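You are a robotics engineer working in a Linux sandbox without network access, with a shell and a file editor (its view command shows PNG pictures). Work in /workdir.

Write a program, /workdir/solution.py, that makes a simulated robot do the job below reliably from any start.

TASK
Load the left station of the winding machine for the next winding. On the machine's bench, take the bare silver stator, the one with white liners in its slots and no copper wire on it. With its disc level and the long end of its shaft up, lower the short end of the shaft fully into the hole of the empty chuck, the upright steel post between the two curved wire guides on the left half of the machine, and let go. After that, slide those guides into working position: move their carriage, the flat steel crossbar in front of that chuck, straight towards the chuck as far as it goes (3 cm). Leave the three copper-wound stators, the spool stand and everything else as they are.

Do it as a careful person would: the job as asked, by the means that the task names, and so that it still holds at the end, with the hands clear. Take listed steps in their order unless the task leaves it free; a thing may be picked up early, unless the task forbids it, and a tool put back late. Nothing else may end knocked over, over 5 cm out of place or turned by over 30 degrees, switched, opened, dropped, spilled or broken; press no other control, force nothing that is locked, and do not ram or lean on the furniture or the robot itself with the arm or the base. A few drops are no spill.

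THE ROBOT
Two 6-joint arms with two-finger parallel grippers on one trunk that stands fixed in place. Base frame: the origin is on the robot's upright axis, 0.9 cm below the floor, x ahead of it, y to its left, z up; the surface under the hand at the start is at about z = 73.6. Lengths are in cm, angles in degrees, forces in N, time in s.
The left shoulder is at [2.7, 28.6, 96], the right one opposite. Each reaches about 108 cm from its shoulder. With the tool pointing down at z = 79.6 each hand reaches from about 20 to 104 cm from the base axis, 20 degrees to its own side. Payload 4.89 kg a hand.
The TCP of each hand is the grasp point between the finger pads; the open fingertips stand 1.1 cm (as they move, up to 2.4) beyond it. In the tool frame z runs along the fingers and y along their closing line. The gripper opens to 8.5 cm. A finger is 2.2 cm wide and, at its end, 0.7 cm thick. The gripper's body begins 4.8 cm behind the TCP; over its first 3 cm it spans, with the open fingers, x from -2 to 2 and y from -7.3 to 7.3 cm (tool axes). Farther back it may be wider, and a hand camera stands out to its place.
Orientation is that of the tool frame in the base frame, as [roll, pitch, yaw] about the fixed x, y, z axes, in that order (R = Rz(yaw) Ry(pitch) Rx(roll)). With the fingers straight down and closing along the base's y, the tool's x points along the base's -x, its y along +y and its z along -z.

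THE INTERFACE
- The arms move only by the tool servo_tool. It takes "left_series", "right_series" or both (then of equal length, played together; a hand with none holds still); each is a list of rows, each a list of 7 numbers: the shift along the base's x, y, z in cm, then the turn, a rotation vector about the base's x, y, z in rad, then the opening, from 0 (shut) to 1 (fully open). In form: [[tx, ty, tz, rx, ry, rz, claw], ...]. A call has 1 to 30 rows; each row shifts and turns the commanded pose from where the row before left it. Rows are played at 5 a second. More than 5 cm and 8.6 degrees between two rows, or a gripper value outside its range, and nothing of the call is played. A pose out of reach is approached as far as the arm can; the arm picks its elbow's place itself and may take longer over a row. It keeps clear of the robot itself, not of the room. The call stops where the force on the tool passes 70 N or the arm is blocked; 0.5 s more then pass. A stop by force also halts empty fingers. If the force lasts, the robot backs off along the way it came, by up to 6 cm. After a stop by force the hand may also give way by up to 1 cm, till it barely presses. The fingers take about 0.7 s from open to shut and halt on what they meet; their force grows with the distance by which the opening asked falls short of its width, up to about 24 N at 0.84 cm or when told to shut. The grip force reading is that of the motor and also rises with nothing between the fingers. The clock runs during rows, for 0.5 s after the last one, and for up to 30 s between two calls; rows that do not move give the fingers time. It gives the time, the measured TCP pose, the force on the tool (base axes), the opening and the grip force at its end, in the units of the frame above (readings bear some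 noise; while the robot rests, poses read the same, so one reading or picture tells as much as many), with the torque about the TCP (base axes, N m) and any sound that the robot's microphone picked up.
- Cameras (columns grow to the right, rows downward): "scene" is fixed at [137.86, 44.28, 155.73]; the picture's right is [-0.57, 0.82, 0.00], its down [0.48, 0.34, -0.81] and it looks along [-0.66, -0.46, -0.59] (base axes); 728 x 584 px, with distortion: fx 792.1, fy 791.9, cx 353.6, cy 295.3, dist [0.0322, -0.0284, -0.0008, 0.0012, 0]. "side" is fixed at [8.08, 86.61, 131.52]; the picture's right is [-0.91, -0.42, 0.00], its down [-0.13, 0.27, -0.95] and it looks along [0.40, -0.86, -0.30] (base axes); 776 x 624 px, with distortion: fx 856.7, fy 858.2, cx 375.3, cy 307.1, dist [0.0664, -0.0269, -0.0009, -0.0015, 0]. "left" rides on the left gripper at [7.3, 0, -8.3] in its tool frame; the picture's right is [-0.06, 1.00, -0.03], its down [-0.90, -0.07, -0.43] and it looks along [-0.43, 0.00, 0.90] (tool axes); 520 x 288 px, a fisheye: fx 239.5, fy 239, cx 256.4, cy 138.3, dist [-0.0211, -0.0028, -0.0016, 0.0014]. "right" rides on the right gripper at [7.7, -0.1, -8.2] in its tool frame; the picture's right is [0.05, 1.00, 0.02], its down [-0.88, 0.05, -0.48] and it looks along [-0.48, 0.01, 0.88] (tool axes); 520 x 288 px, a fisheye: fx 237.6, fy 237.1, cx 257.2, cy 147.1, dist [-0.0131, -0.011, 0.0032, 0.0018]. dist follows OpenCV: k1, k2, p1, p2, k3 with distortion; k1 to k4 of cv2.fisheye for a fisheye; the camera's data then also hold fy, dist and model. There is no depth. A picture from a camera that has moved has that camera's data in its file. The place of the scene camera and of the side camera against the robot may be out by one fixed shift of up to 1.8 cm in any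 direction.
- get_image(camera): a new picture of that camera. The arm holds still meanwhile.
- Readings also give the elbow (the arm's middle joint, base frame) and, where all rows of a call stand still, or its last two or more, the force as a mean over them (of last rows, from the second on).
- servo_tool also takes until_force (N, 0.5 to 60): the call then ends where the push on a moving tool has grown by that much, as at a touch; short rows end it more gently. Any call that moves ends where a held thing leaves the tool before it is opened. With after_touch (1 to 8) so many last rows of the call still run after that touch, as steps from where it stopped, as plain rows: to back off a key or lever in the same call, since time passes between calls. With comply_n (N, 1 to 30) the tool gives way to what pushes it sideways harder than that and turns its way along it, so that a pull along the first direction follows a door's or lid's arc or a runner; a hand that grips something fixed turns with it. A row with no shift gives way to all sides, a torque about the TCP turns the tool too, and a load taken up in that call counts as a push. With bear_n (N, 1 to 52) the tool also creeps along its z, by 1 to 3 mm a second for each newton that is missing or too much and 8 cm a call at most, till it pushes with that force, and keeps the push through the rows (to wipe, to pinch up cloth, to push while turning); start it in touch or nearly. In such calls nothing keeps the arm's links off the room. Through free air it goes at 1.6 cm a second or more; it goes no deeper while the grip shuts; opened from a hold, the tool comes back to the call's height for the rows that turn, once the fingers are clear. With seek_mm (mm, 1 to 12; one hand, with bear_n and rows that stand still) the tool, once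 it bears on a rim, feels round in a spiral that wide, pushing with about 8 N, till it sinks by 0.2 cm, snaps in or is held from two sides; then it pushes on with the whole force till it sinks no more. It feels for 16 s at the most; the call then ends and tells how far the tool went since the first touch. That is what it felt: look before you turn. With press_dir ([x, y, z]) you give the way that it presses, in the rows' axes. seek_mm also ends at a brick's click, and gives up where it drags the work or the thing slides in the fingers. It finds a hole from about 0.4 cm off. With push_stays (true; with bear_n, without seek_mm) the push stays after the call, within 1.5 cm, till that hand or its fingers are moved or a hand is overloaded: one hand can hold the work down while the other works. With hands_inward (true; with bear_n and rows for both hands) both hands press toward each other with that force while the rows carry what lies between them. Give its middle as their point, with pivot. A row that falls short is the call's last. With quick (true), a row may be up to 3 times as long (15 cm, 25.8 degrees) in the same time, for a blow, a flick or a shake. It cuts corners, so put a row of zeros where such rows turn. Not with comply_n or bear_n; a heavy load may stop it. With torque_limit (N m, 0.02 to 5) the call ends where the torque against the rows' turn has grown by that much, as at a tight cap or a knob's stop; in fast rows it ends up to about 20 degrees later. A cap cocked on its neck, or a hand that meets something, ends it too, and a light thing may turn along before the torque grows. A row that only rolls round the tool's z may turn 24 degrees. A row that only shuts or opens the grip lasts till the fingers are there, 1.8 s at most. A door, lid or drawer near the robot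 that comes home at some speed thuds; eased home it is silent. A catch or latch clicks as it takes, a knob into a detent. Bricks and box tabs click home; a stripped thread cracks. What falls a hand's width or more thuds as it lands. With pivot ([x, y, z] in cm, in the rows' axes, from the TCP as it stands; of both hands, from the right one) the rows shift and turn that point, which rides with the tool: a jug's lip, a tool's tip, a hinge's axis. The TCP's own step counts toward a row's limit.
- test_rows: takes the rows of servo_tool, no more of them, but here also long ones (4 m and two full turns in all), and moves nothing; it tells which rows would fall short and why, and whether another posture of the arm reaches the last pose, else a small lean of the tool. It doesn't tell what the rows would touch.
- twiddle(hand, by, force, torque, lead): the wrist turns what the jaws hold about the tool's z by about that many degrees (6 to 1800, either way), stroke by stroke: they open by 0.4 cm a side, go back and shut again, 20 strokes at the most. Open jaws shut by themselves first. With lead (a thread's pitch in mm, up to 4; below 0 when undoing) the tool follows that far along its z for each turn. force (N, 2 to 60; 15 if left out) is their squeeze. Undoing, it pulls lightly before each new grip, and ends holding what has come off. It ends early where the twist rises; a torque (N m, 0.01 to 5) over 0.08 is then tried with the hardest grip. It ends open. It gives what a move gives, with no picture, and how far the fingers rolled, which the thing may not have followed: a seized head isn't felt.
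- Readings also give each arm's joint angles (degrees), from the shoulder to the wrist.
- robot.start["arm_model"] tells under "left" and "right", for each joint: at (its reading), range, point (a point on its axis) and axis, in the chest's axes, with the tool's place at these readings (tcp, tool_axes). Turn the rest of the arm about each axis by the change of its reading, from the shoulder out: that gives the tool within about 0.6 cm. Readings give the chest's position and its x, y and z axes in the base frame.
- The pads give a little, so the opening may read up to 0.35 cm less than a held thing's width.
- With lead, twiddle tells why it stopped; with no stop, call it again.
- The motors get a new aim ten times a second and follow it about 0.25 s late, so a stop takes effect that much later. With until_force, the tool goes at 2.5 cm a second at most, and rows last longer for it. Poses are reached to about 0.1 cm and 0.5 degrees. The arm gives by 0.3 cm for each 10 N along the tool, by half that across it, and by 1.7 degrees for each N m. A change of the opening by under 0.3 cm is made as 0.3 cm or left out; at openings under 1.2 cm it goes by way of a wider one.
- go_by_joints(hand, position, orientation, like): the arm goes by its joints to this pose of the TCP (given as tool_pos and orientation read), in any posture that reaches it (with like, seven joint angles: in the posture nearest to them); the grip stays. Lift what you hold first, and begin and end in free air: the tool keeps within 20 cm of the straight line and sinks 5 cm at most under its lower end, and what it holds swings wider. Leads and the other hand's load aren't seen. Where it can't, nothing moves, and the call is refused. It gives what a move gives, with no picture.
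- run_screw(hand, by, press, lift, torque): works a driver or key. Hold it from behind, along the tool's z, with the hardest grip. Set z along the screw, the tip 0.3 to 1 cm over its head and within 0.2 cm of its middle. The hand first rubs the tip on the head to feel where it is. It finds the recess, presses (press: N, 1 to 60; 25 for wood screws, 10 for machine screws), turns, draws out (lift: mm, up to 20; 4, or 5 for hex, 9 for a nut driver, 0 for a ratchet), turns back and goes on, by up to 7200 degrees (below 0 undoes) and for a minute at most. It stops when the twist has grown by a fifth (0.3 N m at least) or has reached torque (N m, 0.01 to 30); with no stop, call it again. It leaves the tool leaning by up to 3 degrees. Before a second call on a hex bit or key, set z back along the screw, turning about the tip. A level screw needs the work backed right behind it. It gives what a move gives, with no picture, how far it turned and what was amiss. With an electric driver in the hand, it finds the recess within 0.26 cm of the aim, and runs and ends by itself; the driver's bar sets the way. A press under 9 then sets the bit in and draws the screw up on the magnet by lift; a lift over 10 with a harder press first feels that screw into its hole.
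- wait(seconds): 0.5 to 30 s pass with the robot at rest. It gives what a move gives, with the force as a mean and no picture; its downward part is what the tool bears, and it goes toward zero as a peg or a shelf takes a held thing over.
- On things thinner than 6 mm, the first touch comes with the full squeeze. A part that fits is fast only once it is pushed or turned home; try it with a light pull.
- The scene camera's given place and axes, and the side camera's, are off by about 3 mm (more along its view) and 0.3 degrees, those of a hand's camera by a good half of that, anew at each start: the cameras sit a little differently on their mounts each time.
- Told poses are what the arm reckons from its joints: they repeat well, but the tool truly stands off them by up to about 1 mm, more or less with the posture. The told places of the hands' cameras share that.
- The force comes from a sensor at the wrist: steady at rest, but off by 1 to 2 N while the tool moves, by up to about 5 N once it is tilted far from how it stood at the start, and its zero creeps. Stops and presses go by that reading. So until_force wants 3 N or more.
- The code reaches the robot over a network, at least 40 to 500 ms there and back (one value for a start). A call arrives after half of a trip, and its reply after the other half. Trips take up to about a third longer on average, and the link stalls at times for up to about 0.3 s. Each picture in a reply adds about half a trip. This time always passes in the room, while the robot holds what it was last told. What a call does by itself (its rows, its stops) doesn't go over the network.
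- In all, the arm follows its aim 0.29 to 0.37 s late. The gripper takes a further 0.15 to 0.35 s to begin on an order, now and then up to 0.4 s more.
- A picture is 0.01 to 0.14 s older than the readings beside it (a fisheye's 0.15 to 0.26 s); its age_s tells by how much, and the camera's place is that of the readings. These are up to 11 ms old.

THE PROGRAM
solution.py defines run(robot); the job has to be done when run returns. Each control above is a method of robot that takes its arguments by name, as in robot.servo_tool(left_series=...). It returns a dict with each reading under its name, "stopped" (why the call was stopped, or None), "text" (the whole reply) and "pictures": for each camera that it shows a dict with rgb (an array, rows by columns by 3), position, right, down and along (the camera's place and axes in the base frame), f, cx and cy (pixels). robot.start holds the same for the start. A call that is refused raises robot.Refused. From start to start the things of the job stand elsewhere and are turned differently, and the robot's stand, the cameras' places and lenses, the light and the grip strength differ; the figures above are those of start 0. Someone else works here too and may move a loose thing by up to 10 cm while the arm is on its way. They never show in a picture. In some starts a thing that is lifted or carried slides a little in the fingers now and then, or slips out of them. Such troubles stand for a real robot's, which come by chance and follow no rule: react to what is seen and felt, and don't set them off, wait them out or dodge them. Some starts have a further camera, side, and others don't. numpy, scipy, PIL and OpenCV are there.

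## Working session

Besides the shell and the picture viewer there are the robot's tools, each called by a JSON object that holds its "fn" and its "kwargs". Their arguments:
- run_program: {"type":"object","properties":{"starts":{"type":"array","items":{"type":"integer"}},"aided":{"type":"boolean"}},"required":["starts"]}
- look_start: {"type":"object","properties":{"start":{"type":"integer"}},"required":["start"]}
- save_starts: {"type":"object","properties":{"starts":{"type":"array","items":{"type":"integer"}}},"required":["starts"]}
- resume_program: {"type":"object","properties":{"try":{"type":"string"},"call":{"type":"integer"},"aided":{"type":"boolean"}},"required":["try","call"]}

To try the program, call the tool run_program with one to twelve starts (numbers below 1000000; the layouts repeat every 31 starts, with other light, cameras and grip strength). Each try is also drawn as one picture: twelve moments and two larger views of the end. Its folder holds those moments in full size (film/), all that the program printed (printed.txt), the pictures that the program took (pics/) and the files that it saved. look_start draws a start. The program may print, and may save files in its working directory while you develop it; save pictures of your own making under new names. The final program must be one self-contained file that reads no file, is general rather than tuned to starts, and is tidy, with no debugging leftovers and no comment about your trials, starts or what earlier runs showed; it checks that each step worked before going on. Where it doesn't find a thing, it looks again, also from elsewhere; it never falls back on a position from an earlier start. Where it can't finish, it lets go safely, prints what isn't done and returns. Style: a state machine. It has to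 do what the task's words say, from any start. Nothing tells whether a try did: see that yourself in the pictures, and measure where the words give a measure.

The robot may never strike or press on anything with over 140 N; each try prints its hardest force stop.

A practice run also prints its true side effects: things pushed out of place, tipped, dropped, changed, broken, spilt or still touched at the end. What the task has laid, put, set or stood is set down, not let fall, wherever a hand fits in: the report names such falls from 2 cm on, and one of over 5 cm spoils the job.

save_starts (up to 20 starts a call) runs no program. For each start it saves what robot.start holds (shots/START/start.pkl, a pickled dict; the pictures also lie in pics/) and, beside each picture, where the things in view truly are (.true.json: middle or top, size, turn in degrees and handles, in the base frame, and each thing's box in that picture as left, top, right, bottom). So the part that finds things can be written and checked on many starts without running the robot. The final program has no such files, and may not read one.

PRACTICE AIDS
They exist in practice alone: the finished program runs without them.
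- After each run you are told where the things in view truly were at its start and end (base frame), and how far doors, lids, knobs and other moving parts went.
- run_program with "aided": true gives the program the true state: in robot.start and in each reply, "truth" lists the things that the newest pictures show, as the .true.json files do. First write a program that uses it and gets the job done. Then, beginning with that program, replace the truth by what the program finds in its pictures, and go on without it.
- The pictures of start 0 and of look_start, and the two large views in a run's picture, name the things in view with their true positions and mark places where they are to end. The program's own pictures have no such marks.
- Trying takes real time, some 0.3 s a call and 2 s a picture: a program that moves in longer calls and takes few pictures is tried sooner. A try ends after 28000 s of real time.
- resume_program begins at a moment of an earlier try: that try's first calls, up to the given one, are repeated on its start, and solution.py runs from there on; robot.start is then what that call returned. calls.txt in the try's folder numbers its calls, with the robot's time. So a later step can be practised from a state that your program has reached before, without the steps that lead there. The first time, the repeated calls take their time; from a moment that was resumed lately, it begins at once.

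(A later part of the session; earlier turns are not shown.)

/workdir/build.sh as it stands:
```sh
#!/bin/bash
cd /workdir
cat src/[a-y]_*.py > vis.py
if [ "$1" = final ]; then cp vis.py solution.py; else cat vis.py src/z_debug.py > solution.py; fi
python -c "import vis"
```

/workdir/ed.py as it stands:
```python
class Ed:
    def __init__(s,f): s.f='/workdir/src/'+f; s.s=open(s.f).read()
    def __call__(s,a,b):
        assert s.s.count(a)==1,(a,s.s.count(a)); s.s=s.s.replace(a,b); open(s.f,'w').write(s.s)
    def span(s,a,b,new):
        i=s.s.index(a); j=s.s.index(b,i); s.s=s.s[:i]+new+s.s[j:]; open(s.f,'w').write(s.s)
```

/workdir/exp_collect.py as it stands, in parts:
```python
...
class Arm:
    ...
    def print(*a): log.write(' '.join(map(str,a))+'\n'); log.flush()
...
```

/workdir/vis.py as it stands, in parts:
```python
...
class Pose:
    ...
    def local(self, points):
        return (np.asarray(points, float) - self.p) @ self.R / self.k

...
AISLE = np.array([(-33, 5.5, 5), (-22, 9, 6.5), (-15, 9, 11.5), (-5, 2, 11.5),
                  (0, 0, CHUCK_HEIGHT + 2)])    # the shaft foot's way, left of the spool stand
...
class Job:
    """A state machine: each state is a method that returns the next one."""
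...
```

```bash
cd /workdir && python summ.py 010; grep -E "^(STATE|=|EXC)" runs/010_start4/log.txt | cut -c1-150 | head -70
```

```text
start4 ^ rea loc mea rea gr li ca SET_DOWN RECOVER loc mea rea gr li ca SET_DOWN RECOVER loc mea LOAD $ | tilt 35 lean 0.1 0.3 0.2 0.1 seat [-0.03  0.11 -2.47] seeks 1 slide 2.85 push [8.5] 20.4 travel 0.06 2.97
start10 ^ LOAD $ | tilt 35 lean 0.2 seat [ 0.03  0.06 -2.85] seeks 0 slide 0.17 push [26.0] 40.1 travel 0.07 2.96
start11 ^ rea loc mea LOAD $ | tilt 35 lean 0.2 0.4 seat [ 0.04  0.05 -2.61] seeks 1 slide 0.11 push [20.0] 33.5 travel 0.03 2.94
start12 ^ rea loc mea rea gr li ca !the arm was stopped (stopped in row 13 (left hand): the held thing left the tool; the commanded pose is now th! RECOVER loc mea LOAD $ | tilt 35 lean 0.3 0.2 0.1 seat [ 0.07  0.07 -2.59] seeks 1 slide 1.01 push [16.6] 27.8 travel 0.01 3.00
start14 ^ rea loc mea LOAD $ | tilt 35 lean 0.0 26.6 seat [ 0.14 -0.   -3.04] seeks 1 slide 0.40 push [8.6] 19.5 travel 0.03 2.92
start18 ^ LOAD $ | tilt 35 lean 0.4 seat [-0.06 -0.07 -2.69] seeks 0 slide 0.16 push [8.8] 23.7 travel 0.09 2.98
STATE make_room
STATE locate_station
= station [89.51 -3.68 71.08] -1.0 0.992 None
STATE locate_bore
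= bore [89.56 -3.57 78.24] [0.06 0.12 0.1 ] tilt 35
STATE locate_stator
= locate_stator foot [-49.77  -1.06  -0.01] lean 0.4 k 0.992 inhand [-1.41  6.17 23.27] 9.8 yaw -11 tobore [-49.45  -0.29  -7.17] 
STATE measure_stator
= measure_stator foot [-49.76  -1.07   0.09] lean 0.1 k 0.991 inhand [-3.8   0.02 13.69] 10.2 yaw -11 tobore [-49.44  -0.3   -7.08] 
STATE reach_for_shaft
= stator_stayed foot [-49.76  -1.07   0.09] lean 0.1 k 0.991 inhand [-0.06 -0.05  8.61] 35.1 yaw -63 tobore [-49.44  -0.3   -7.08] 
STATE locate_stator
= locate_stator foot [-45.42  -7.5    0.05] lean 0.3 k 0.992 inhand [-11.23  -5.62  21.94] 9.3 yaw -11 tobore [-45.25  -6.75  -7.12] 
STATE measure_stator
= measure_stator foot [-45.44  -7.48   0.2 ] lean 0.3 k 0.988 inhand [-3.82  0.1  13.68] 9.8 yaw -11 tobore [-45.27  -6.74  -6.97] 
STATE reach_for_shaft
= stator_stayed foot [-45.32  -7.43   0.16] lean 0.3 k 0.988 inhand [-0.15  0.1   8.66] 35.5 yaw -54 tobore [-45.15  -6.69  -7.01] 
= stator_stayed foot [-45.34  -7.42   0.17] lean 0.2 k 0.988 inhand [ 0.02 -0.01 -0.01] 34.7 yaw -54 tobore [-45.17  -6.67  -6.99] 
STATE grip_shaft
= check_hold foot [-45.32  -7.41   0.15] lean 0.1 k 0.988 inhand [0.02 0.05 0.02] 35.2 yaw -54 tobore [-45.15  -6.67  -7.02] 
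STATE lift_stator
= check_hold foot [-45.32  -7.41   0.15] lean 0.1 k 0.988 inhand [0.02 0.05 0.02] 35.2 yaw -54 tobore [-45.15  -6.67  -7.01] 
= check_hold foot [-45.3   -7.38   0.13] lean 0.2 k 0.988 inhand [1.65 0.08 2.32] 35.8 yaw -54 tobore [-45.13  -6.64  -7.03] 
STATE carry_stator
STATE set_down
STATE recover
STATE locate_stator
= locate_stator foot [-45.4   -7.49   0.  ] lean 0.7 k 0.992 inhand [-6.18 -0.12 22.87] 10.3 yaw -11 tobore [-45.23  -6.74  -7.16] 
STATE measure_stator
= measure_stator foot [-45.4   -7.42   0.14] lean 0.2 k 0.989 inhand [-3.83  0.08 13.7 ] 9.9 yaw -11 tobore [-45.23  -6.67  -7.03] 
STATE reach_for_shaft
= stator_stayed foot [-45.33  -7.38   0.13] lean 0.1 k 0.989 inhand [-0.06 -0.03  8.66] 35.3 yaw -54 tobore [-45.16  -6.64  -7.03] 
= stator_stayed foot [-45.31  -7.41   0.13] lean 0.1 k 0.989 inhand [-0.02 -0.04  0.04] 35.0 yaw -54 tobore [-45.14  -6.67  -7.04] 
STATE grip_shaft
= check_hold foot [-45.28  -7.4    0.13] lean 0.2 k 0.989 inhand [-0.02  0.05  0.05] 34.9 yaw -54 tobore [-45.1   -6.65  -7.03] 
STATE lift_stator
= check_hold foot [-45.27  -7.39   0.13] lean 0.2 k 0.989 inhand [-0.02  0.05  0.05] 34.9 yaw -54 tobore [-45.1   -6.65  -7.03] 
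= check_hold foot [-45.04  -7.46   0.38] lean 0.5 k 0.989 inhand [1.03 0.08 1.59] 34.4 yaw -54 tobore [-44.87  -6.73  -6.78] 
STATE carry_stator
STATE set_down
STATE recover
STATE locate_stator
= locate_stator foot [-45.14  -7.59  -0.03] lean 0.9 k 0.992 inhand [-5.9   0.01 22.94] 9.4 yaw -12 tobore [-44.97  -6.85  -7.19] 
STATE measure_stator
= measure_stator foot [-45.19  -7.51   0.25] lean 0.1 k 0.986 inhand [-3.73  0.09 13.55] 9.8 yaw -11 tobore [-45.02  -6.76  -6.91] 
STATE reach_for_shaft
= stator_stayed foot [-45.09  -7.45   0.19] lean 0.1 k 0.986 inhand [-0.01  0.03  8.7 ] 35.1 yaw -54 tobore [-44.92  -6.71  -6.97] 
= stator_stayed foot [-45.11  -7.46   0.18] lean 0.1 k 0.986 inhand [ 0.05 -0.07  0.06] 35.1 yaw -54 tobore [-44.94  -6.72  -6.99] 
STATE grip_shaft
= check_hold foot [-45.09  -7.45   0.19] lean 0.1 k 0.986 inhand [ 0.    0.06 -0.05] 34.9 yaw -54 tobore [-44.92  -6.71  -6.97] 
STATE lift_stator
= check_hold foot [-45.08  -7.45   0.19] lean 0.1 k 0.986 inhand [ 0.01  0.06 -0.05] 34.8 yaw -54 tobore [-44.92  -6.72  -6.98] 
= check_hold foot [-45.09  -7.45   2.7 ] lean 0.3 k 0.986 inhand [-0.    0.06 -0.03] 34.9 yaw -54 tobore [-44.92  -6.71  -4.49] 
STATE carry_stator
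= check_hold foot [-45.09  -7.4    2.44] lean 0.5 k 0.986 inhand [ 0.01  0.04 -0.06] 34.9 yaw -31 tobore [-44.92  -6.66  -4.75] 
= check_hold foot [-43.    -3.97   2.52] lean 0.3 k 0.986 inhand [ 0.    0.05 -0.02] 34.9 yaw -31 tobore [-42.78  -3.3   -4.67] 
= check_hold foot [-33.     5.44   5.02] lean 0.2 k 0.986 inhand [-0.02  0.05 -0.03] 34.8 yaw -31 tobore [-32.7    5.87  -2.19] 
= check_hold foot [-21.98   9.04   6.49] lean 0.3 k 0.986 inhand [-0.01  0.02 -0.03] 34.9 yaw -31 tobore [-21.7    9.24  -0.73] 
= check_hold foot [-15.03   9.    11.56] lean 0.3 k 0.986 inhand [-0.02  0.04 -0.04] 34.9 yaw -31 tobore [-14.8    9.08   4.3 ] 
= check_hold foot [-4.97  2.01 11.44] lean 0.2 k 0.986 inhand [ 0.03  0.08 -0.05] 34.9 yaw -31 tobore [-4.95  1.97  4.18] 
= check_hold foot [0.08 0.01 9.18] lean 0.3 k 0.986 inhand [-0.    0.07 -0.03] 34.9 yaw -31 tobore [ 0.02 -0.11  1.94] 
STATE insert_shaft
= check_hold foot [-0.02  0.04  7.87] lean 0.3 k 0.986 inhand [ 0.01  0.03 -0.03] 34.9 yaw -31 tobore [-0.07 -0.07  0.64] 
= check_hold foot [0.04 0.09 7.97] lean 0.3 k 0.986 inhand [-0.02  0.05 -0.05] 34.9 yaw -31 tobore [-0.02 -0.02  0.74] 
= check_hold foot [0.06 0.13 7.35] lean 0.3 k 0.986 inhand [-0.    0.06 -0.04] 34.9 yaw -31 tobore [0.01 0.01 0.13] 
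= check_hold foot [-0.    0.21  4.68] lean 0.1 k 0.986 inhand [ 0.01  0.03 -0.05] 34.6 yaw -31 tobore [-0.05  0.09 -2.52] 
STATE release_stator
STATE check_seat
= check_seat foot [0.02 0.23 4.73] lean 0.1 k 0.986 inhand [-0.09 -0.05  8.49] 34.9 yaw -31 tobore [-0.03  0.11 -2.47] 
STATE place_fingertips
```

```bash
cd /workdir && awk '/STATE grip_shaft/{p=1} /STATE recover|STATE insert/{p=0} p' runs/010_start4/log.txt | grep -v pic | cut -c1-200 | head -50; echo; awk '/STATE grip_shaft/{p=1} /STATE measure|STATE insert/{p=0} p' runs/010_start12/log.txt | grep -v pic | cut -c1-230 | head -40
```

```text
STATE grip_shaft
  #43 t101.5 9 [0. 0. 0.]  -> [44.39, -10.28, 80.86] F [1.5, 0.6, 1.7] w 1.3  
= check_hold foot [-45.32  -7.41   0.15] lean 0.1 k 0.988 inhand [0.02 0.05 0.02] 35.2 yaw -54 tobore [-45.15  -6.67  -7.02] 
STATE lift_stator
  #45 t103.3 3 [-0.02  0.01 -0.  ]  -> [44.39, -10.28, 80.86] F [1.4, 0.5, 1.6] w 1.3  
= check_hold foot [-45.32  -7.41   0.15] lean 0.1 k 0.988 inhand [0.02 0.05 0.02] 35.2 yaw -54 tobore [-45.15  -6.67  -7.01] 
  #47 t106.8 8 [-0.02  0.01  2.5 ]  -> [44.39, -10.27, 83.66] F [1.0, -0.7, 4.9] w 1.3  
= check_hold foot [-45.3   -7.38   0.13] lean 0.2 k 0.988 inhand [1.65 0.08 2.32] 35.8 yaw -54 tobore [-45.13  -6.64  -7.03] 
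STATE carry_stator
STATE set_down
  #49 t109.5 28 [ 0.  0. -5.] {'until_force': 8} -> [44.39, -10.29, 83.66] F [1.1, 0.6, 1.8] w 1.3 stopped in row 4 (left hand): the force on the tool changed by as much as was asked; the commanded po
  #50 t112.8 6 [0. 0. 0.]  -> [44.38, -10.29, 83.65] F [1.6, 0.6, 1.2] w 8.5  
STATE grip_shaft
  #68 t153.3 9 [0. 0. 0.]  -> [44.36, -10.24, 80.86] F [1.9, 0.2, 1.5] w 1.3  
= check_hold foot [-45.28  -7.4    0.13] lean 0.2 k 0.989 inhand [-0.02  0.05  0.05] 34.9 yaw -54 tobore [-45.1   -6.65  -7.03] 
STATE lift_stator
  #70 t155.2 3 [ 0.03  0.02 -0.  ]  -> [44.36, -10.24, 80.86] F [2.2, 0.2, 1.6] w 1.3  
= check_hold foot [-45.27  -7.39   0.13] lean 0.2 k 0.989 inhand [-0.02  0.05  0.05] 34.9 yaw -54 tobore [-45.1   -6.65  -7.03] 
  #72 t158.0 8 [0.03 0.02 2.5 ]  -> [44.51, -10.28, 82.97] F [1.8, 0.5, -12.1] w 1.3  
= check_hold foot [-45.04  -7.46   0.38] lean 0.5 k 0.989 inhand [1.03 0.08 1.59] 34.4 yaw -54 tobore [-44.87  -6.73  -6.78] 
STATE carry_stator
STATE set_down
  #74 t161.4 28 [ 0.  0. -5.] {'until_force': 8} -> [44.5, -10.34, 82.75] F [2.8, 0.0, -0.1] w 1.3 stopped in row 8 (left hand): the force on the tool changed by as much as was asked; the commanded po
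  #75 t165.3 6 [0. 0. 0.]  -> [44.43, -10.25, 82.73] F [2.3, 0.3, 1.5] w 8.5  
STATE grip_shaft
  #93 t206.2 9 [0. 0. 0.]  -> [44.6, -10.36, 80.81] F [2.1, 0.2, 1.3] w 1.3  
= check_hold foot [-45.09  -7.45   0.19] lean 0.1 k 0.986 inhand [ 0.    0.06 -0.05] 34.9 yaw -54 tobore [-44.92  -6.71  -6.97] 
STATE lift_stator
  #95 t208.1 3 [ 0.01  0.02 -0.  ]  -> [44.61, -10.36, 80.81] F [1.7, 0.4, 0.9] w 1.3  
= check_hold foot [-45.08  -7.45   0.19] lean 0.1 k 0.986 inhand [ 0.01  0.06 -0.05] 34.8 yaw -54 tobore [-44.92  -6.72  -6.98] 
  #97 t210.9 8 [0.   0.02 2.5 ]  -> [44.65, -10.32, 83.31] F [1.2, -0.1, -11.3] w 1.3  
= check_hold foot [-45.09  -7.45   2.7 ] lean 0.3 k 0.986 inhand [-0.    0.06 -0.03] 34.9 yaw -54 tobore [-44.92  -6.71  -4.49] 
STATE carry_stator
  #99 t214.4 11 [-0.03 -0.02 -0.19]  -> [44.58, -10.31, 83.03] F [2.3, 1.2, -13.0] w 1.3  
= check_hold foot [-45.09  -7.4    2.44] lean 0.5 k 0.986 inhand [ 0.01  0.04 -0.06] 34.9 yaw -31 tobore [-44.92  -6.66  -4.75] 
  #101 t216.9 6 [2.21 3.36 0.06]  -> [46.81, -6.92, 83.14] F [1.8, 0.5, -13.1] w 1.3  
= check_hold foot [-43.    -3.97   2.52] lean 0.3 k 0.986 inhand [ 0.    0.05 -0.02] 34.9 yaw -31 tobore [-42.78  -3.3   -4.67] 
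  #103 t220.8 13 [10.04  9.23  2.46]  -> [56.83, 2.29, 85.6] F [2.2, 0.5, -13.0] w 1.3  
= check_hold foot [-33.     5.44   5.02] lean 0.2 k 0.986 inhand [-0.02  0.05 -0.03] 34.8 yaw -31 tobore [-32.7    5.87  -2.19] 
  #105 t224.5 12 [10.99  3.3   1.47]  -> [67.82, 5.61, 87.06] F [2.0, 0.9, -13.2] w 1.3  
= check_hold foot [-21.98   9.04   6.49] lean 0.3 k 0.986 inhand [-0.01  0.02 -0.03] 34.9 yaw -31 tobore [-21.7    9.24  -0.73] 
  #107 t227.6 9 [ 6.96 -0.12  4.98]  -> [74.79, 5.49, 92.08] F [2.0, 1.4, -13.0] w 1.3  
= check_hold foot [-15.03   9.    11.56] lean 0.3 k 0.986 inhand [-0.02  0.04 -0.04] 34.9 yaw -31 tobore [-14.8    9.08   4.3 ] 
  #109 t231.2 12 [ 9.78 -7.14 -0.06]  -> [84.58, -1.71, 91.98] F [1.6, 1.1, -12.5] w 1.3  
= check_hold foot [-4.97  2.01 11.44] lean 0.2 k 0.986 inhand [ 0.03  0.08 -0.05] 34.9 yaw -31 tobore [-4.95  1.97  4.18] 
  #111 t233.9 7 [ 4.93 -2.07 -2.3 ]  -> [89.52, -3.76, 89.74] F [1.9, 1.1, -12.6] w 1.3  
= check_hold foot [0.08 0.01 9.18] lean 0.3 k 0.986 inhand [-0.    0.07 -0.03] 34.9 yaw -31 tobore [ 0.02 -0.11  1.94] 

STATE grip_shaft
  #43 t96.0 9 [0. 0. 0.]  -> [49.34, -4.57, 79.76] F [-0.7, 0.1, 0.7] w 1.24  
= check_hold foot [-43.03  -5.28   0.28] lean 0.1 k 0.966 inhand [ 0.03  0.13 -0.02] 34.7 yaw -47 tobore [-41.87  -3.08  -6.92] 
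STATE lift_stator
  #45 t97.6 3 [-0.    0.01 -0.  ]  -> [49.34, -4.57, 79.76] F [-0.7, 0.4, 1.0] w 1.24  
= check_hold foot [-43.03  -5.28   0.28] lean 0.1 k 0.966 inhand [ 0.03  0.13 -0.02] 34.7 yaw -47 tobore [-41.87  -3.08  -6.92] 
  #47 t100.2 8 [-0.    0.02  2.5 ]  -> [49.41, -4.45, 82.23] F [0.0, 0.7, -12.9] w 1.24  
= check_hold foot [-42.95  -5.19   2.8 ] lean 0.1 k 0.966 inhand [0.04 0.12 0.  ] 34.7 yaw -47 tobore [-41.78  -3.    -4.47] 
STATE carry_stator
  #49 t102.8 8 [-0.   -0.03 -0.29]  -> [49.37, -4.5, 82.01] F [0.0, 0.2, -12.7] w 1.24  
= check_hold foot [-43.1   -5.18   2.57] lean 0.2 k 0.966 inhand [ 0.07  0.12 -0.02] 34.7 yaw -33 tobore [-41.93  -2.98  -4.7 ] 
  #51 t104.4 3 [ 0.12  1.16 -0.07]  -> [49.49, -3.34, 81.9] F [0.0, 0.0, -12.4] w 1.24  
= check_hold foot [-42.96  -4.01   2.48] lean 0.2 k 0.966 inhand [ 0.04  0.11 -0.02] 34.7 yaw -33 tobore [-41.74  -1.85  -4.79] 
  #53 t107.9 13 [10.16  8.73  2.45]  -> [59.66, 5.34, 84.37] F [0.0, 0.3, 0.5] w 0.0 stopped in row 13 (left hand): the held thing left the tool; the commanded pose is now the measured one {'stopped in row 13 (left hand)': 'the he
EXC carry_stator Setback('the arm was stopped (stopped in row 13 (left hand): the held thing left the tool; the commanded pose is now the measured one)')
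STATE recover
  #54 t110.7 6 [0. 0. 0.]  -> [59.65, 5.33, 84.36] F [0.3, 0.4, 0.6] w 8.52  
  #55 t113.8 12 [-1.92  1.24 11.29]  -> [57.75, 6.62, 95.66] F [-0.4, 0.5, 0.6] w 8.52  
  #56 t115.2 3 [0. 0. 0.]  -> [57.75, 6.62, 95.65] F [-0.1, 0.5, 0.4] w 8.52  
STATE locate_stator
  #57 t119.0 15 [-0.03 -0.71 12.34]  -> [57.72, 5.88, 107.99] F [0.5, 0.9, 0.2] w 8.52  
= locate_stator foot [-33.96   6.04   0.18] lean 2.6 k 0.970 inhand [-5.49  0.8  27.76] 12.0 yaw -13 tobore [-32.51   7.44  -7.02] 
STATE grip_shaft
  #71 t146.7 9 [0. 0. 0.]  -> [58.71, 6.14, 79.74] F [-1.7, -1.0, 1.1] w 1.24  
= check_hold foot [-34.01   6.21   0.23] lean 0.3 k 0.968 inhand [ 0.03  0.13 -0.01] 35.3 yaw -34 tobore [-32.55   7.6   -6.97] 
STATE lift_stator
  #73 t148.3 3 [-0.04 -0.03 -0.  ]  -> [58.7, 6.12, 79.74] F [-0.7, -0.4, 1.0] w 1.24  
= check_hold foot [-34.01   6.2    0.23] lean 0.1 k 0.968 inhand [ 0.03  0.13 -0.01] 35.4 yaw -34 tobore [-32.55   7.6   -6.97] 
  #75 t150.9 8 [-0.02 -0.    2.5 ]  -> [58.64, 6.18, 82.21] F [-0.2, 0.7, -13.1] w 1.24  
= check_hold foot [-34.01   6.34   2.82] lean 0.4 k 0.968 inhand [-0.02  0.14 -0.03] 35.4 yaw -34 tobore [-32.55   7.73  -4.45] 
STATE carry_stator
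  #77 t152.8 4 [ 0.95 -0.8   2.12]  -> [59.62, 5.34, 84.37] F [0.1, 0.4, -13.1] w 1.24  
= check_hold foot [-32.9    5.45   5.02] lean 0.4 k 0.968 inhand [-0.01  0.13 -0.01] 35.4 yaw -33 tobore [-31.52   6.82  -2.32] 
  #79 t156.0 11 [10.81  2.9   1.44]  -> [70.47, 8.28, 85.7] F [-0.4, 0.1, -12.2] w 1.24  
= check_hold foot [-22.05   9.05   6.07] lean 0.2 k 0.968 inhand [0.23 0.12 0.21] 35.6 yaw -33 tobore [-20.82   9.76  -1.3 ] 
  #81 t158.9 9 [ 6.8  -0.4   5.27]  -> [77.24, 7.84, 90.96] F [-0.7, 0.6, -13.4] w 1.24  
= check_hold foot [-15.04   8.97  11.45] lean 0.2 k 0.968 inhand [0.23 0.14 0.25] 35.7 yaw -33 tobore [-14.03   9.34   3.92] 
  #83 t162.3 12 [ 9.34 -7.26  0.04]  -> [86.56, 0.61, 91.08] F [0.0, 0.9, -12.9] w 1.24  
= check_hold foot [-5.13  2.11 11.31] lean 0.6 k 0.968 inhand [0.41 0.12 0.45] 36.0 yaw -33 tobore [-4.77  2.2   3.78] 
  #85 t164.8 7 [ 4.81 -2.21 -2.12]  -> [91.36, -1.6, 88.9] F [-0.2, 0.5, -12.1] w 1.24  
```

```bash
cd /workdir && head -c 1500 runs/010_start4/calls.txt; echo; for d in runs/00[6-9]_* runs/010_*; do echo -n "${d:5} "; awk '/STATE lift_stator/{p=1} /STATE carry/{p=0} p' $d/log.txt | grep ' F ' | sed 's/.* F //' | tr '\n' ' '; echo; done
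```

```text
1 3.0 s servo_tool
2 8.1 s servo_tool
3 10.8 s servo_tool
4 12.7 s servo_tool
5 15.6 s servo_tool
6 15.8 s get_image
7 19.1 s servo_tool
8 19.3 s get_image
9 26.8 s servo_tool
10 30.6 s servo_tool
11 30.9 s get_image
12 32.6 s servo_tool
13 32.8 s get_image
14 34.6 s servo_tool
15 34.9 s get_image
16 40.1 s servo_tool
17 44.9 s servo_tool
18 45.2 s get_image
19 50.7 s servo_tool
20 50.9 s get_image
21 53.5 s servo_tool
22 53.7 s get_image
23 55.7 s servo_tool
24 55.9 s get_image
25 61.3 s servo_tool
26 64.0 s servo_tool
27 64.2 s get_image
28 67.4 s servo_tool
29 72.2 s servo_tool
30 72.5 s get_image
31 77.4 s servo_tool
32 77.6 s get_image
33 80.2 s servo_tool
34 80.3 s get_image
35 82.3 s servo_tool
36 82.5 s get_image
37 87.6 s servo_tool
38 90.3 s servo_tool
39 90.5 s get_image
40 95.9 s servo_tool
41 96.1 s get_image
42 97.8 s servo_tool
43 101.5 s servo_tool
44 101.7 s get_image
45 103.3 s servo_tool
46 103.5 s get_image
47 106.8 s servo_tool
48 107.0 s get_image
49 109.5 s servo_tool
50 112.8 s servo_tool
51 115.4 s servo_tool
52 117.7 s servo_tool
53 119.2 s servo_tool
54 123.9 s servo_tool
55 124.1 s get_image
56 129.0 s servo_tool
57 129.2 s get_image
58 131.8 s servo_tool
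59 132.0 s get_image
60 134.0 s servo_tool
61 134.2 s get_image
62 139.3 s servo_tool
63 142.0 s servo_tool
64 142.2 s get_image
65 147.6 s servo_tool
66 147.8 s get_image
67 149.6 s servo_tool
68 153.3 s servo_tool
69 153.5 s get_image
70 155.2 s servo_tool
71 155.3 s get_image
72 158.0 s servo_t
006_start0 [0.0, 0.6, -0.1] w 1.33  {"left joints allow a turn about the tool's z of": [160.0, -180.0]} [-1.1, 0.3, -15.7] w 1.33  {"left joints allow a turn about the tool's z of": [160.0, -180.0]} 
006_start7 [4.6, 0.4, 3.0] w 1.27  {"left joints allow a turn about the tool's z of": [160.0, -180.0]} [2.3, -1.2, -14.7] w 1.27  {"left joints allow a turn about the tool's z of": [160.0, -180.0]} 
007_start1 [-1.3, -1.0, 1.2] w 1.25   [-3.3, -0.1, -12.6] w 1.25   
007_start16 [2.4, 1.3, 0.0] w 1.29   [1.4, 1.0, -15.0] w 1.29   
007_start2 [-1.2, -1.1, -0.3] w 1.32   [-1.7, -1.4, -15.6] w 1.32   
007_start3 
007_start6 [0.2, -0.4, 1.3] w 1.27   [1.0, 0.2, -13.7] w 1.27   
007_start8 [0.9, 0.7, -0.7] w 1.44   [-0.1, 0.1, -13.9] w 1.44   
008_start13 [1.9, 0.5, 0.5] w 1.24   [2.5, 1.1, -14.2] w 1.24   
008_start15 [0.9, 0.4, 2.3] w 1.33   [-0.4, -0.3, -13.7] w 1.33   
008_start17 [-3.9, -0.9, 0.3] w 1.28   [-1.4, 0.7, -13.9] w 1.28   
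008_start19 [1.4, -2.3, 4.4] w 1.27   [-1.0, -1.9, -13.8] w 1.27   
008_start3 [-3.8, 1.6, 1.2] w 1.44   [-3.7, 1.5, -11.6] w 1.44   
008_start9 [-1.7, 2.0, -0.7] w 1.4   [1.1, -0.5, -12.9] w 1.4   
009_start13 [2.3, 0.7, -0.4] w 1.28   [1.0, 1.7, -14.1] w 1.28   [3.0, -1.2, 3.2] w 1.28   [2.0, 0.9, -14.8] w 1.28   
009_start5 [2.7, 0.6, -2.1] w 1.3   [0.7, 0.1, -17.4] w 1.3   [1.4, 2.7, -2.1] w 1.3   [1.3, 0.6, -17.3] w 1.3   
009_start6 [0.9, -1.2, 0.2] w 1.27   [1.5, -1.4, -14.7] w 1.27   [1.5, -0.9, -14.0] w 1.27   [0.2, -0.8, -13.9] w 1.27   [0.9, -1.7, -14.8] w 1.27   [1.5, -0.5, -13.7] w 1.27 stopped in row 16 (right hand): the force on the tool changed by as much as was asked; the commanded pose now lies on the row's li {'stopped in row 16 (right hand)': "the force on the tool changed by as much as was asked; the commanded pose now lies on the row's line, as far along as the tool got"} [0.9, -0.6, -0.5] w 8.52   [0.5, -0.9, -0.9] w 8.52   [0.9, -0.8, -0.8] w 8.52   [0.8, -0.9, -0.6] w 8.52   [0.9, -0.7, -0.9] w 8.52   [0.5, 0.0, 1.0] w 8.52   [0.7, -0.7, 0.5] w 8.47   [1.2, 0.3, 0.5] w 8.52   [1.2, 0.0, 1.6] w 8.52   [0.0, 0.6, 0.3] w 8.52   [0.8, -0.4, 0.9] w 8.52   [1.1, 0.1, 1.6] w 8.52   [0.4, -0.1, 1.3] w 8.52   [-0.1, -0.3, 0.6] w 8.52   [0.0, -1.3, 1.2] w 8.52   [0.1, -0.7, 0.7] w 8.52   [-0.8, -0.1, 1.7] w 8.52   [-0.4, -0.1, 0.8] w 8.52   [-0.9, -1.3, 0.2] w 1.27   [-1.0, -1.2, 0.4] w 1.27   [0.0, -1.0, -14.3] w 1.27   
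010_start10 [-1.4, 0.5, 0.6] w 1.43   [0.9, 1.2, -15.0] w 1.43   
010_start11 [-1.4, -3.4, 0.2] w 1.28   [0.9, -1.9, -14.3] w 1.28   
010_start12 [-0.7, 0.4, 1.0] w 1.24   [0.0, 0.7, -12.9] w 1.24   [-0.7, -0.4, 1.0] w 1.24   [-0.2, 0.7, -13.1] w 1.24   
010_start14 [-1.9, 1.1, -8.2] w 1.44   [-0.2, 0.3, -14.8] w 1.44   
010_start18 [0.8, -2.7, 2.4] w 1.29   [1.1, -2.5, -13.6] w 1.29   
010_start4 [1.4, 0.5, 1.6] w 1.3   [1.0, -0.7, 4.9] w 1.3   [2.2, 0.2, 1.6] w 1.3   [1.8, 0.5, -12.1] w 1.3   [1.7, 0.4, 0.9] w 1.3   [1.2, -0.1, -11.3] w 1.3   
```

```bash
cd /workdir && cat > solution.py <<'E'
def run(robot):
    r = robot.start
    print(r['left_tool_pos'], r['left_wrist_force'], r['left_grip_force'])
    for i in range(9):
        r = robot.servo_tool(left_series=[[0,0,-0.1,0,0,0,0]]*2)
        print(r['left_tool_pos'][2], r['left_wrist_force'][2], r['left_grip_force'], end=' | ')
        if r['left_wrist_force'][2] > 50: break
E
```

```text
(no output)
```

{"fn": "resume_program", "kwargs": {"try": "010_start4", "call": 45}}

```text
start 4: the program ran to its end; ended at 115 s after 9 calls; force stops 0; side effects: stator bare is still touched; picture: runs/011_start4/film.png
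truly, at the start (base frame, cm): bare lined stator middle [40.2, -3.9, 77.3], turned -178.0 degrees; left chuck bore top [89.5, -3.6, 75.7], turned -91.0 degrees; left wire guide carriage middle [86.0, -3.6, 77.0], slid to 0.0 (shut 0.0, open 2.8); slot liner middle [84.9, -31.7, 90.4], turned -92.0 degrees; slot liner middle [85.1, -36.4, 90.4], turned -104.0 degrees; slot liner middle [84.7, -26.2, 90.4], turned -95.0 degrees; slot liner middle [87.3, -31.8, 90.4], turned -72.0 degrees; slot liner middle [84.6, -21.9, 90.4], turned -78.0 degrees; slot liner middle [87.4, -36.6, 90.4], turned -76.0 degrees; rusty wound stator middle [68.6, -37.0, 77.0], turned -160.0 degrees; slot liner middle [87.1, -26.2, 90.4], turned -97.0 degrees; slot liner clump middle [87.5, -34.7, 88.6], turned -88.0 degrees; right emergency stop head middle [62.7, -40.3, 73.6], turned to -0.0 degrees (shut 0.0, open 45.0); wound stator middle [68.8, -8.2, 84.6], turned 130.0 degrees; right emergency stop middle [62.7, -40.3, 73.2], slid to -0.0 (shut 0.0, open 0.5); right start button middle [60.4, -37.6, 72.3], slid to -0.0 (shut 0.0, open 0.4)
truly, at the end (base frame, cm): bare lined stator middle [44.4, -10.3, 77.3], turned -179.0 degrees; left chuck bore top [89.5, -3.6, 75.7], turned -91.0 degrees; left wire guide carriage middle [86.0, -3.6, 77.0], slid to 0.0 (shut 0.0, open 2.8); small green screwdriver middle [56.9, -26.1, 72.0], turned 104.0 degrees; wound stator middle [68.8, -8.2, 84.6], turned 130.0 degrees; grey spool stand middle [68.8, -10.8, 76.0], turned -91.0 degrees; left start button middle [61.9, 7.3, 72.3], slid to -0.0 (shut 0.0, open 0.4); slot wedge middle [65.0, -24.9, 71.8], turned -103.0 degrees; slot wedge middle [66.9, -23.8, 72.0], turned -31.0 degrees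; slot wedge middle [65.2, -27.2, 71.8], turned -66.0 degrees; slot wedge middle [66.3, -27.7, 71.9], turned -121.0 degrees; left emergency stop head middle [64.4, 10.1, 73.6], turned to -0.0 degrees (shut 0.0, open 45.0); left emergency stop middle [64.4, 10.1, 73.2], slid to -0.0 (shut 0.0, open 0.5); orange wedge dish middle [68.4, -25.8, 71.9], turned -91.0 degrees; left pause button middle [61.9, 12.8, 72.3], slid to -0.0 (shut 0.0, open 0.4); slot wedge middle [66.7, -28.7, 71.8], turned -36.0 degrees
truly, parts that move: left wire guide carriage slides from 0 (shut) to 28 (open) mm: 0 at the start, 0 to 0 on the way, 0 at the end; right emergency stop head turns from 0 (shut) to 45 (open) degrees: -0 at the start, -0 to -0 on the way, -0 at the end; right emergency stop slides from 0 (shut) to 5 (open) mm: -0 at the start, -0 to -0 on the way, -0 at the end; right start button slides from 0 (shut) to 4 (open) mm: -0 at the start, -0 to -0 on the way, -0 at the end; left emergency stop head turns from 0 (shut) to 45 (open) degrees: -0 at the start, -0 to -0 on the way, -0 at the end; left pause button slides from 0 (shut) to 4 (open) mm: -0 at the start, -0 to -0 on the way, -0 at the end; left emergency stop slides from 0 (shut) to 5 (open) mm: -0 at the start, -0 to -0 on the way, -0 at the end; left start button slides from 0 (shut) to 4 (open) mm: -0 at the start, -0 to -0 on the way, -0 at the end
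[44.38, -10.27, 80.84] [1.4, 0.5, 1.6] 71.3
80.84 6.1 71.5 | 80.84 10.7 71.4 | 80.84 15.1 72.3 | 80.84 19.5 71.9 | 80.84 23.5 71.5 | 80.84 28.5 71.7 | 80.84 32.7 72.0 | 80.84 37.2 71.9 | 80.84 41.3 71.7 |
```

```bash
cd /workdir && cat settest.py && python - <<'E'
from ed import Ed
e=Ed('z_debug.py')
e("S['leg'] += 1; drop = S['leg'] == int(test[4:])","drop = S.get('aim') == int(test[4:]) and not S['leg']; S['leg'] += drop")
e("    HELP = [","""    ct = Job.carry_to
    def carry_to(self, foot, *a, **k):
        d = np.linalg.norm(AISLE - self.station.local(foot), axis=1); S['aim'] = d.argmin() + 1 if d.min() < 0.01 else 0
        return ct(self, foot, *a, **k)
    Job.carry_to = carry_to
    HELP = [""")
E
python settest.py 10=drop3 18=drop4 2=drop5 && ./build.sh && grep -n "^TESTS" solution.py
```

```text
import sys,re
from util import load
T={round(load(int(a.split('=')[0]))['left_tool_pos'][0],2):a.split('=')[1] for a in sys.argv[1:]}
s=open('src/z_debug.py').read(); open('src/z_debug.py','w').write(re.sub(r'TESTS = .*','TESTS = '+repr(T),s))
1027:TESTS = {62.04: 'drop3', 52.58: 'drop4', 68.96: 'drop5'}
```

{"fn": "run_program", "kwargs": {"starts": [10,18,2], "aided": true}}

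```text
start 10: the program ran to its end; ended at 354 s after 164 calls; force stops 0; side effects: none; picture: runs/012_start10/film.png
truly, at the start (base frame, cm): bare lined stator middle [39.1, -10.5, 85.7], turned -78.0 degrees; left chuck bore top [96.1, -1.7, 83.9], turned -89.0 degrees; left wire guide carriage middle [92.2, -1.8, 85.4], slid to 0.0 (shut 0.0, open 3.1); wound stator middle [73.4, -7.7, 93.8], turned 132.0 degrees; left emergency stop head middle [67.8, 12.4, 81.6], turned to -0.0 degrees (shut 0.0, open 45.0); left pause button middle [64.9, 15.2, 80.1], slid to -0.0 (shut 0.0, open 0.4); left emergency stop middle [67.8, 12.4, 81.1], slid to -0.0 (shut 0.0, open 0.5); left start button middle [65.1, 9.2, 80.1], slid to -0.0 (shut 0.0, open 0.4); small green screwdriver middle [60.8, -26.3, 79.8], turned 57.0 degrees; cutting pliers handle middle [72.4, 10.4, 79.6], turned to -0.0 degrees (shut 0.0, open -28.0); grey spool stand middle [73.6, -10.5, 84.3], turned -89.0 degrees; cutting pliers middle [73.7, 8.5, 79.7], turned 37.0 degrees; orange wedge dish middle [73.8, -27.1, 79.7], turned -89.0 degrees; long hex key middle [67.6, -38.4, 79.3], turned -141.0 degrees; slot liner middle [91.5, -22.2, 99.9], turned -75.0 degrees; right start button middle [65.4, -40.5, 80.1], slid to -0.0 (shut 0.0, open 0.4)
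truly, at the end (base frame, cm): bare lined stator middle [96.1, -1.7, 90.6], turned 67.0 degrees; left wire guide carriage middle [95.3, -1.7, 85.4], slid to 3.12 (shut 0.0, open 3.1); wound stator middle [73.4, -7.7, 93.8], turned 132.0 degrees; left emergency stop head middle [67.8, 12.4, 81.6], turned to -0.0 degrees (shut 0.0, open 45.0); left emergency stop middle [67.8, 12.4, 81.1], slid to -0.0 (shut 0.0, open 0.5); cutting pliers middle [72.8, 7.6, 79.7], turned 53.0 degrees; cutting pliers handle middle [70.7, 9.4, 79.6], turned to -4.1 degrees (shut 0.0, open -28.0); left start button middle [65.1, 9.2, 80.1], slid to -0.0 (shut 0.0, open 0.4); left pause button middle [64.9, 15.2, 80.1], slid to -0.0 (shut 0.0, open 0.4); grey spool stand middle [73.6, -10.5, 84.3], turned -89.0 degrees; left chuck screw middle [93.7, -1.7, 85.1], turned to 0.0 degrees (shut 0.0, open 360.0); left chuck middle [96.0, -1.7, 84.4], turned to -0.0 degrees (shut 0.0, open 360.0); slot liner middle [91.5, -22.2, 99.9], turned -75.0 degrees; slot liner middle [94.1, -21.5, 99.9], turned -69.0 degrees; slot liner middle [96.6, -21.6, 99.9], turned -86.0 degrees; slot liner middle [99.3, -21.5, 99.9], turned -73.0 degrees
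truly, parts that move: left wire guide carriage slides from 0 (shut) to 31 (open) mm: 0 at the start, 0 to 31.2 on the way, 31.2 at the end; left emergency stop head turns from 0 (shut) to 45 (open) degrees: -0 at the start, -0 to -0 on the way, -0 at the end; left pause button slides from 0 (shut) to 4 (open) mm: -0 at the start, -0 to -0 on the way, -0 at the end; left emergency stop slides from 0 (shut) to 5 (open) mm: -0 at the start, -0 to -0 on the way, -0 at the end; left start button slides from 0 (shut) to 4 (open) mm: -0 at the start, -0 to -0 on the way, -0 at the end; cutting pliers handle turns from 0 (shut) to -28 (open) degrees: -0 at the start, -4.1 to -0 on the way, -4.1 at the end; right start button slides from 0 (shut) to 4 (open) mm: -0 at the start, -0 to -0 on the way, -0 at the end; left chuck screw turns from 0 (shut) to 360 (open) degrees: 0 at the start, 0 to 0 on the way, 0 at the end
Done.

start 18: the program ran to its end; ended at 542 s after 131 calls; force stops 0; side effects: none; picture: runs/012_start18/film.png
truly, at the start (base frame, cm): bare lined stator middle [47.1, -24.2, 79.0], turned -66.0 degrees; left chuck bore top [91.9, -7.9, 77.4], turned -96.0 degrees; left wire guide carriage middle [88.4, -7.5, 78.6], slid to 0.0 (shut 0.0, open 2.8); slot liner middle [84.9, -35.6, 92.1], turned -97.0 degrees; slot liner middle [85.1, -29.9, 92.1], turned -100.0 degrees; slot liner middle [84.7, -40.5, 92.1], turned -108.0 degrees; slot liner middle [85.3, -25.4, 92.1], turned -82.0 degrees; slot liner middle [87.3, -35.9, 92.1], turned -76.0 degrees; slot liner middle [87.6, -30.1, 92.1], turned -102.0 degrees; wound stator middle [70.8, -10.8, 86.3], turned 126.0 degrees; slot liner middle [87.1, -40.9, 92.1], turned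 -81.0 degrees; slot liner middle [87.8, -25.1, 92.1], turned -76.0 degrees; slot liner clump middle [87.3, -38.9, 90.3], turned -93.0 degrees; slot liner clump middle [87.7, -28.3, 90.3], turned -93.0 degrees; slot liner middle [89.8, -36.1, 92.1], turned -100.0 degrees; slot liner middle [90.0, -30.2, 92.1], turned -108.0 degrees
truly, at the end (base frame, cm): bare lined stator middle [86.2, -7.5, 79.2], turned -55.0 degrees; left chuck bore top [91.9, -7.9, 77.4], turned -96.0 degrees; left wire guide carriage middle [88.4, -7.5, 78.6], slid to 0.04 (shut 0.0, open 2.8); wound stator middle [70.8, -10.8, 86.3], turned 126.0 degrees; slot liner middle [85.3, -25.4, 92.1], turned -82.0 degrees; left emergency stop head middle [67.8, 7.8, 75.2], turned to -0.0 degrees (shut 0.0, open 45.0); left emergency stop middle [67.8, 7.8, 74.8], slid to -0.0 (shut 0.0, open 0.5); slot liner middle [87.8, -25.1, 92.1], turned -76.0 degrees; grey spool stand middle [70.7, -13.4, 77.6], turned -96.0 degrees; left start button middle [65.1, 5.2, 73.9], slid to -0.0 (shut 0.0, open 0.4); cutting pliers handle middle [67.8, 2.8, 73.4], turned to -0.0 degrees (shut 0.0, open -28.0); cutting pliers middle [68.4, 1.0, 73.4], turned 21.0 degrees; left pause button middle [65.6, 10.7, 73.9], slid to -0.0 (shut 0.0, open 0.4); slot liner middle [90.2, -25.4, 92.1], turned -93.0 degrees; left chuck screw middle [89.8, -7.6, 78.4], turned to 0.0 degrees (shut 0.0, open 360.0); slot liner middle [85.1, -29.9, 92.1], turned -100.0 degrees
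truly, parts that move: left wire guide carriage slides from 0 (shut) to 28 (open) mm: 0 at the start, 0 to 0.4 on the way, 0.4 at the end; left pause button slides from 0 (shut) to 4 (open) mm: -0 at the start, -0 to -0 on the way, -0 at the end; left emergency stop head turns from 0 (shut) to 45 (open) degrees: -0 at the start, -0 to -0 on the way, -0 at the end; left emergency stop slides from 0 (shut) to 5 (open) mm: -0 at the start, -0 to -0 on the way, -0 at the end; left start button slides from 0 (shut) to 4 (open) mm: -0 at the start, -0 to -0 on the way, -0 at the end; cutting pliers handle turns from 0 (shut) to -28 (open) degrees: -0 at the start, -0 to -0 on the way, -0 at the end; left chuck screw turns from 0 (shut) to 360 (open) degrees: 0 at the start, 0 to 0 on the way, 0 at the end; left chuck turns from 0 (shut) to 360 (open) degrees: 0 at the start, 0 to 0 on the way, -0 at the end
Not done: the bare stator is not seated in the left chuck.
Not done: the wire guides are not confirmed in working position.
Reason: the arm did not get to its goal.

start 2: the program ran to its end; ended at 290 s after 142 calls; force stops 0; side effects: none; picture: runs/012_start2/film.png
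truly, at the start (base frame, cm): bare lined stator middle [32.3, -10.0, 78.9], turned -56.0 degrees; left chuck bore top [81.2, 11.2, 77.2], turned -90.0 degrees; left wire guide carriage middle [77.6, 11.2, 78.6], slid to 0.0 (shut 0.0, open 2.9); slot liner middle [76.9, -17.7, 92.2], turned -91.0 degrees; slot liner middle [77.2, -22.6, 92.2], turned -102.0 degrees; slot liner middle [76.6, -11.9, 92.2], turned -94.0 degrees; slot liner middle [79.4, -17.7, 92.2], turned -71.0 degrees; slot liner middle [79.7, -22.7, 92.2], turned -75.0 degrees; slot liner middle [79.1, -11.9, 92.2], turned -96.0 degrees; slot liner middle [76.4, -7.4, 92.2], turned -76.0 degrees; slot liner clump middle [79.6, -20.7, 90.4], turned -87.0 degrees; slot liner middle [81.9, -17.7, 92.2], turned -95.0 degrees; slot liner clump middle [79.1, -10.0, 90.4], turned -87.0 degrees; slot liner middle [82.1, -22.6, 92.2], turned -102.0 degrees; slot liner middle [81.6, -11.7, 92.2], turned -102.0 degrees; slot liner middle [78.8, -6.8, 92.2], turned -70.0 degrees
truly, at the end (base frame, cm): bare lined stator middle [81.2, 11.2, 83.4], turned -18.0 degrees; left chuck bore top [81.2, 11.2, 77.2], turned -90.0 degrees; left wire guide carriage middle [80.5, 11.1, 78.6], slid to 2.9 (shut 0.0, open 2.9); wound stator middle [60.0, 6.0, 86.4], turned 131.0 degrees; left emergency stop head middle [55.2, 24.7, 75.0], turned to -0.0 degrees (shut 0.0, open 45.0); left emergency stop middle [55.2, 24.7, 74.6], slid to -0.0 (shut 0.0, open 0.5); cutting pliers middle [60.5, 20.8, 73.2], turned 40.0 degrees; cutting pliers handle middle [59.2, 22.3, 73.2], turned to -0.0 degrees (shut 0.0, open -28.0); left start button middle [52.6, 21.8, 73.7], slid to -0.0 (shut 0.0, open 0.4); left pause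 button middle [52.6, 27.4, 73.7], slid to -0.0 (shut 0.0, open 0.4); grey spool stand middle [60.2, 3.4, 77.5], turned -90.0 degrees; left chuck screw middle [79.0, 11.2, 78.3], turned to 0.0 degrees (shut 0.0, open 360.0); left chuck middle [81.1, 11.2, 77.6], turned to 0.1 degrees (shut 0.0, open 360.0); slot liner middle [76.4, -7.4, 92.2], turned -76.0 degrees; slot liner middle [78.8, -6.8, 92.2], turned -70.0 degrees; slot liner middle [81.3, -6.9, 92.2], turned -87.0 degrees
truly, parts that move: left wire guide carriage slides from 0 (shut) to 29 (open) mm: 0 at the start, 0 to 29 on the way, 29 at the end; left emergency stop head turns from 0 (shut) to 45 (open) degrees: -0 at the start, -0 to -0 on the way, -0 at the end; left emergency stop slides from 0 (shut) to 5 (open) mm: -0 at the start, -0 to -0 on the way, -0 at the end; cutting pliers handle turns from 0 (shut) to -28 (open) degrees: -0 at the start, -0 to -0 on the way, -0 at the end; left pause button slides from 0 (shut) to 4 (open) mm: -0 at the start, -0 to -0 on the way, -0 at the end; left chuck screw turns from 0 (shut) to 360 (open) degrees: 0 at the start, 0 to 0 on the way, 0 at the end; left start button slides from 0 (shut) to 4 (open) mm: -0 at the start, -0 to -0 on the way, -0 at the end; left chuck turns from 0 (shut) to 360 (open) degrees: 0 at the start, -0.1 to 0.1 on the way, 0.1 at the end
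Done.
```

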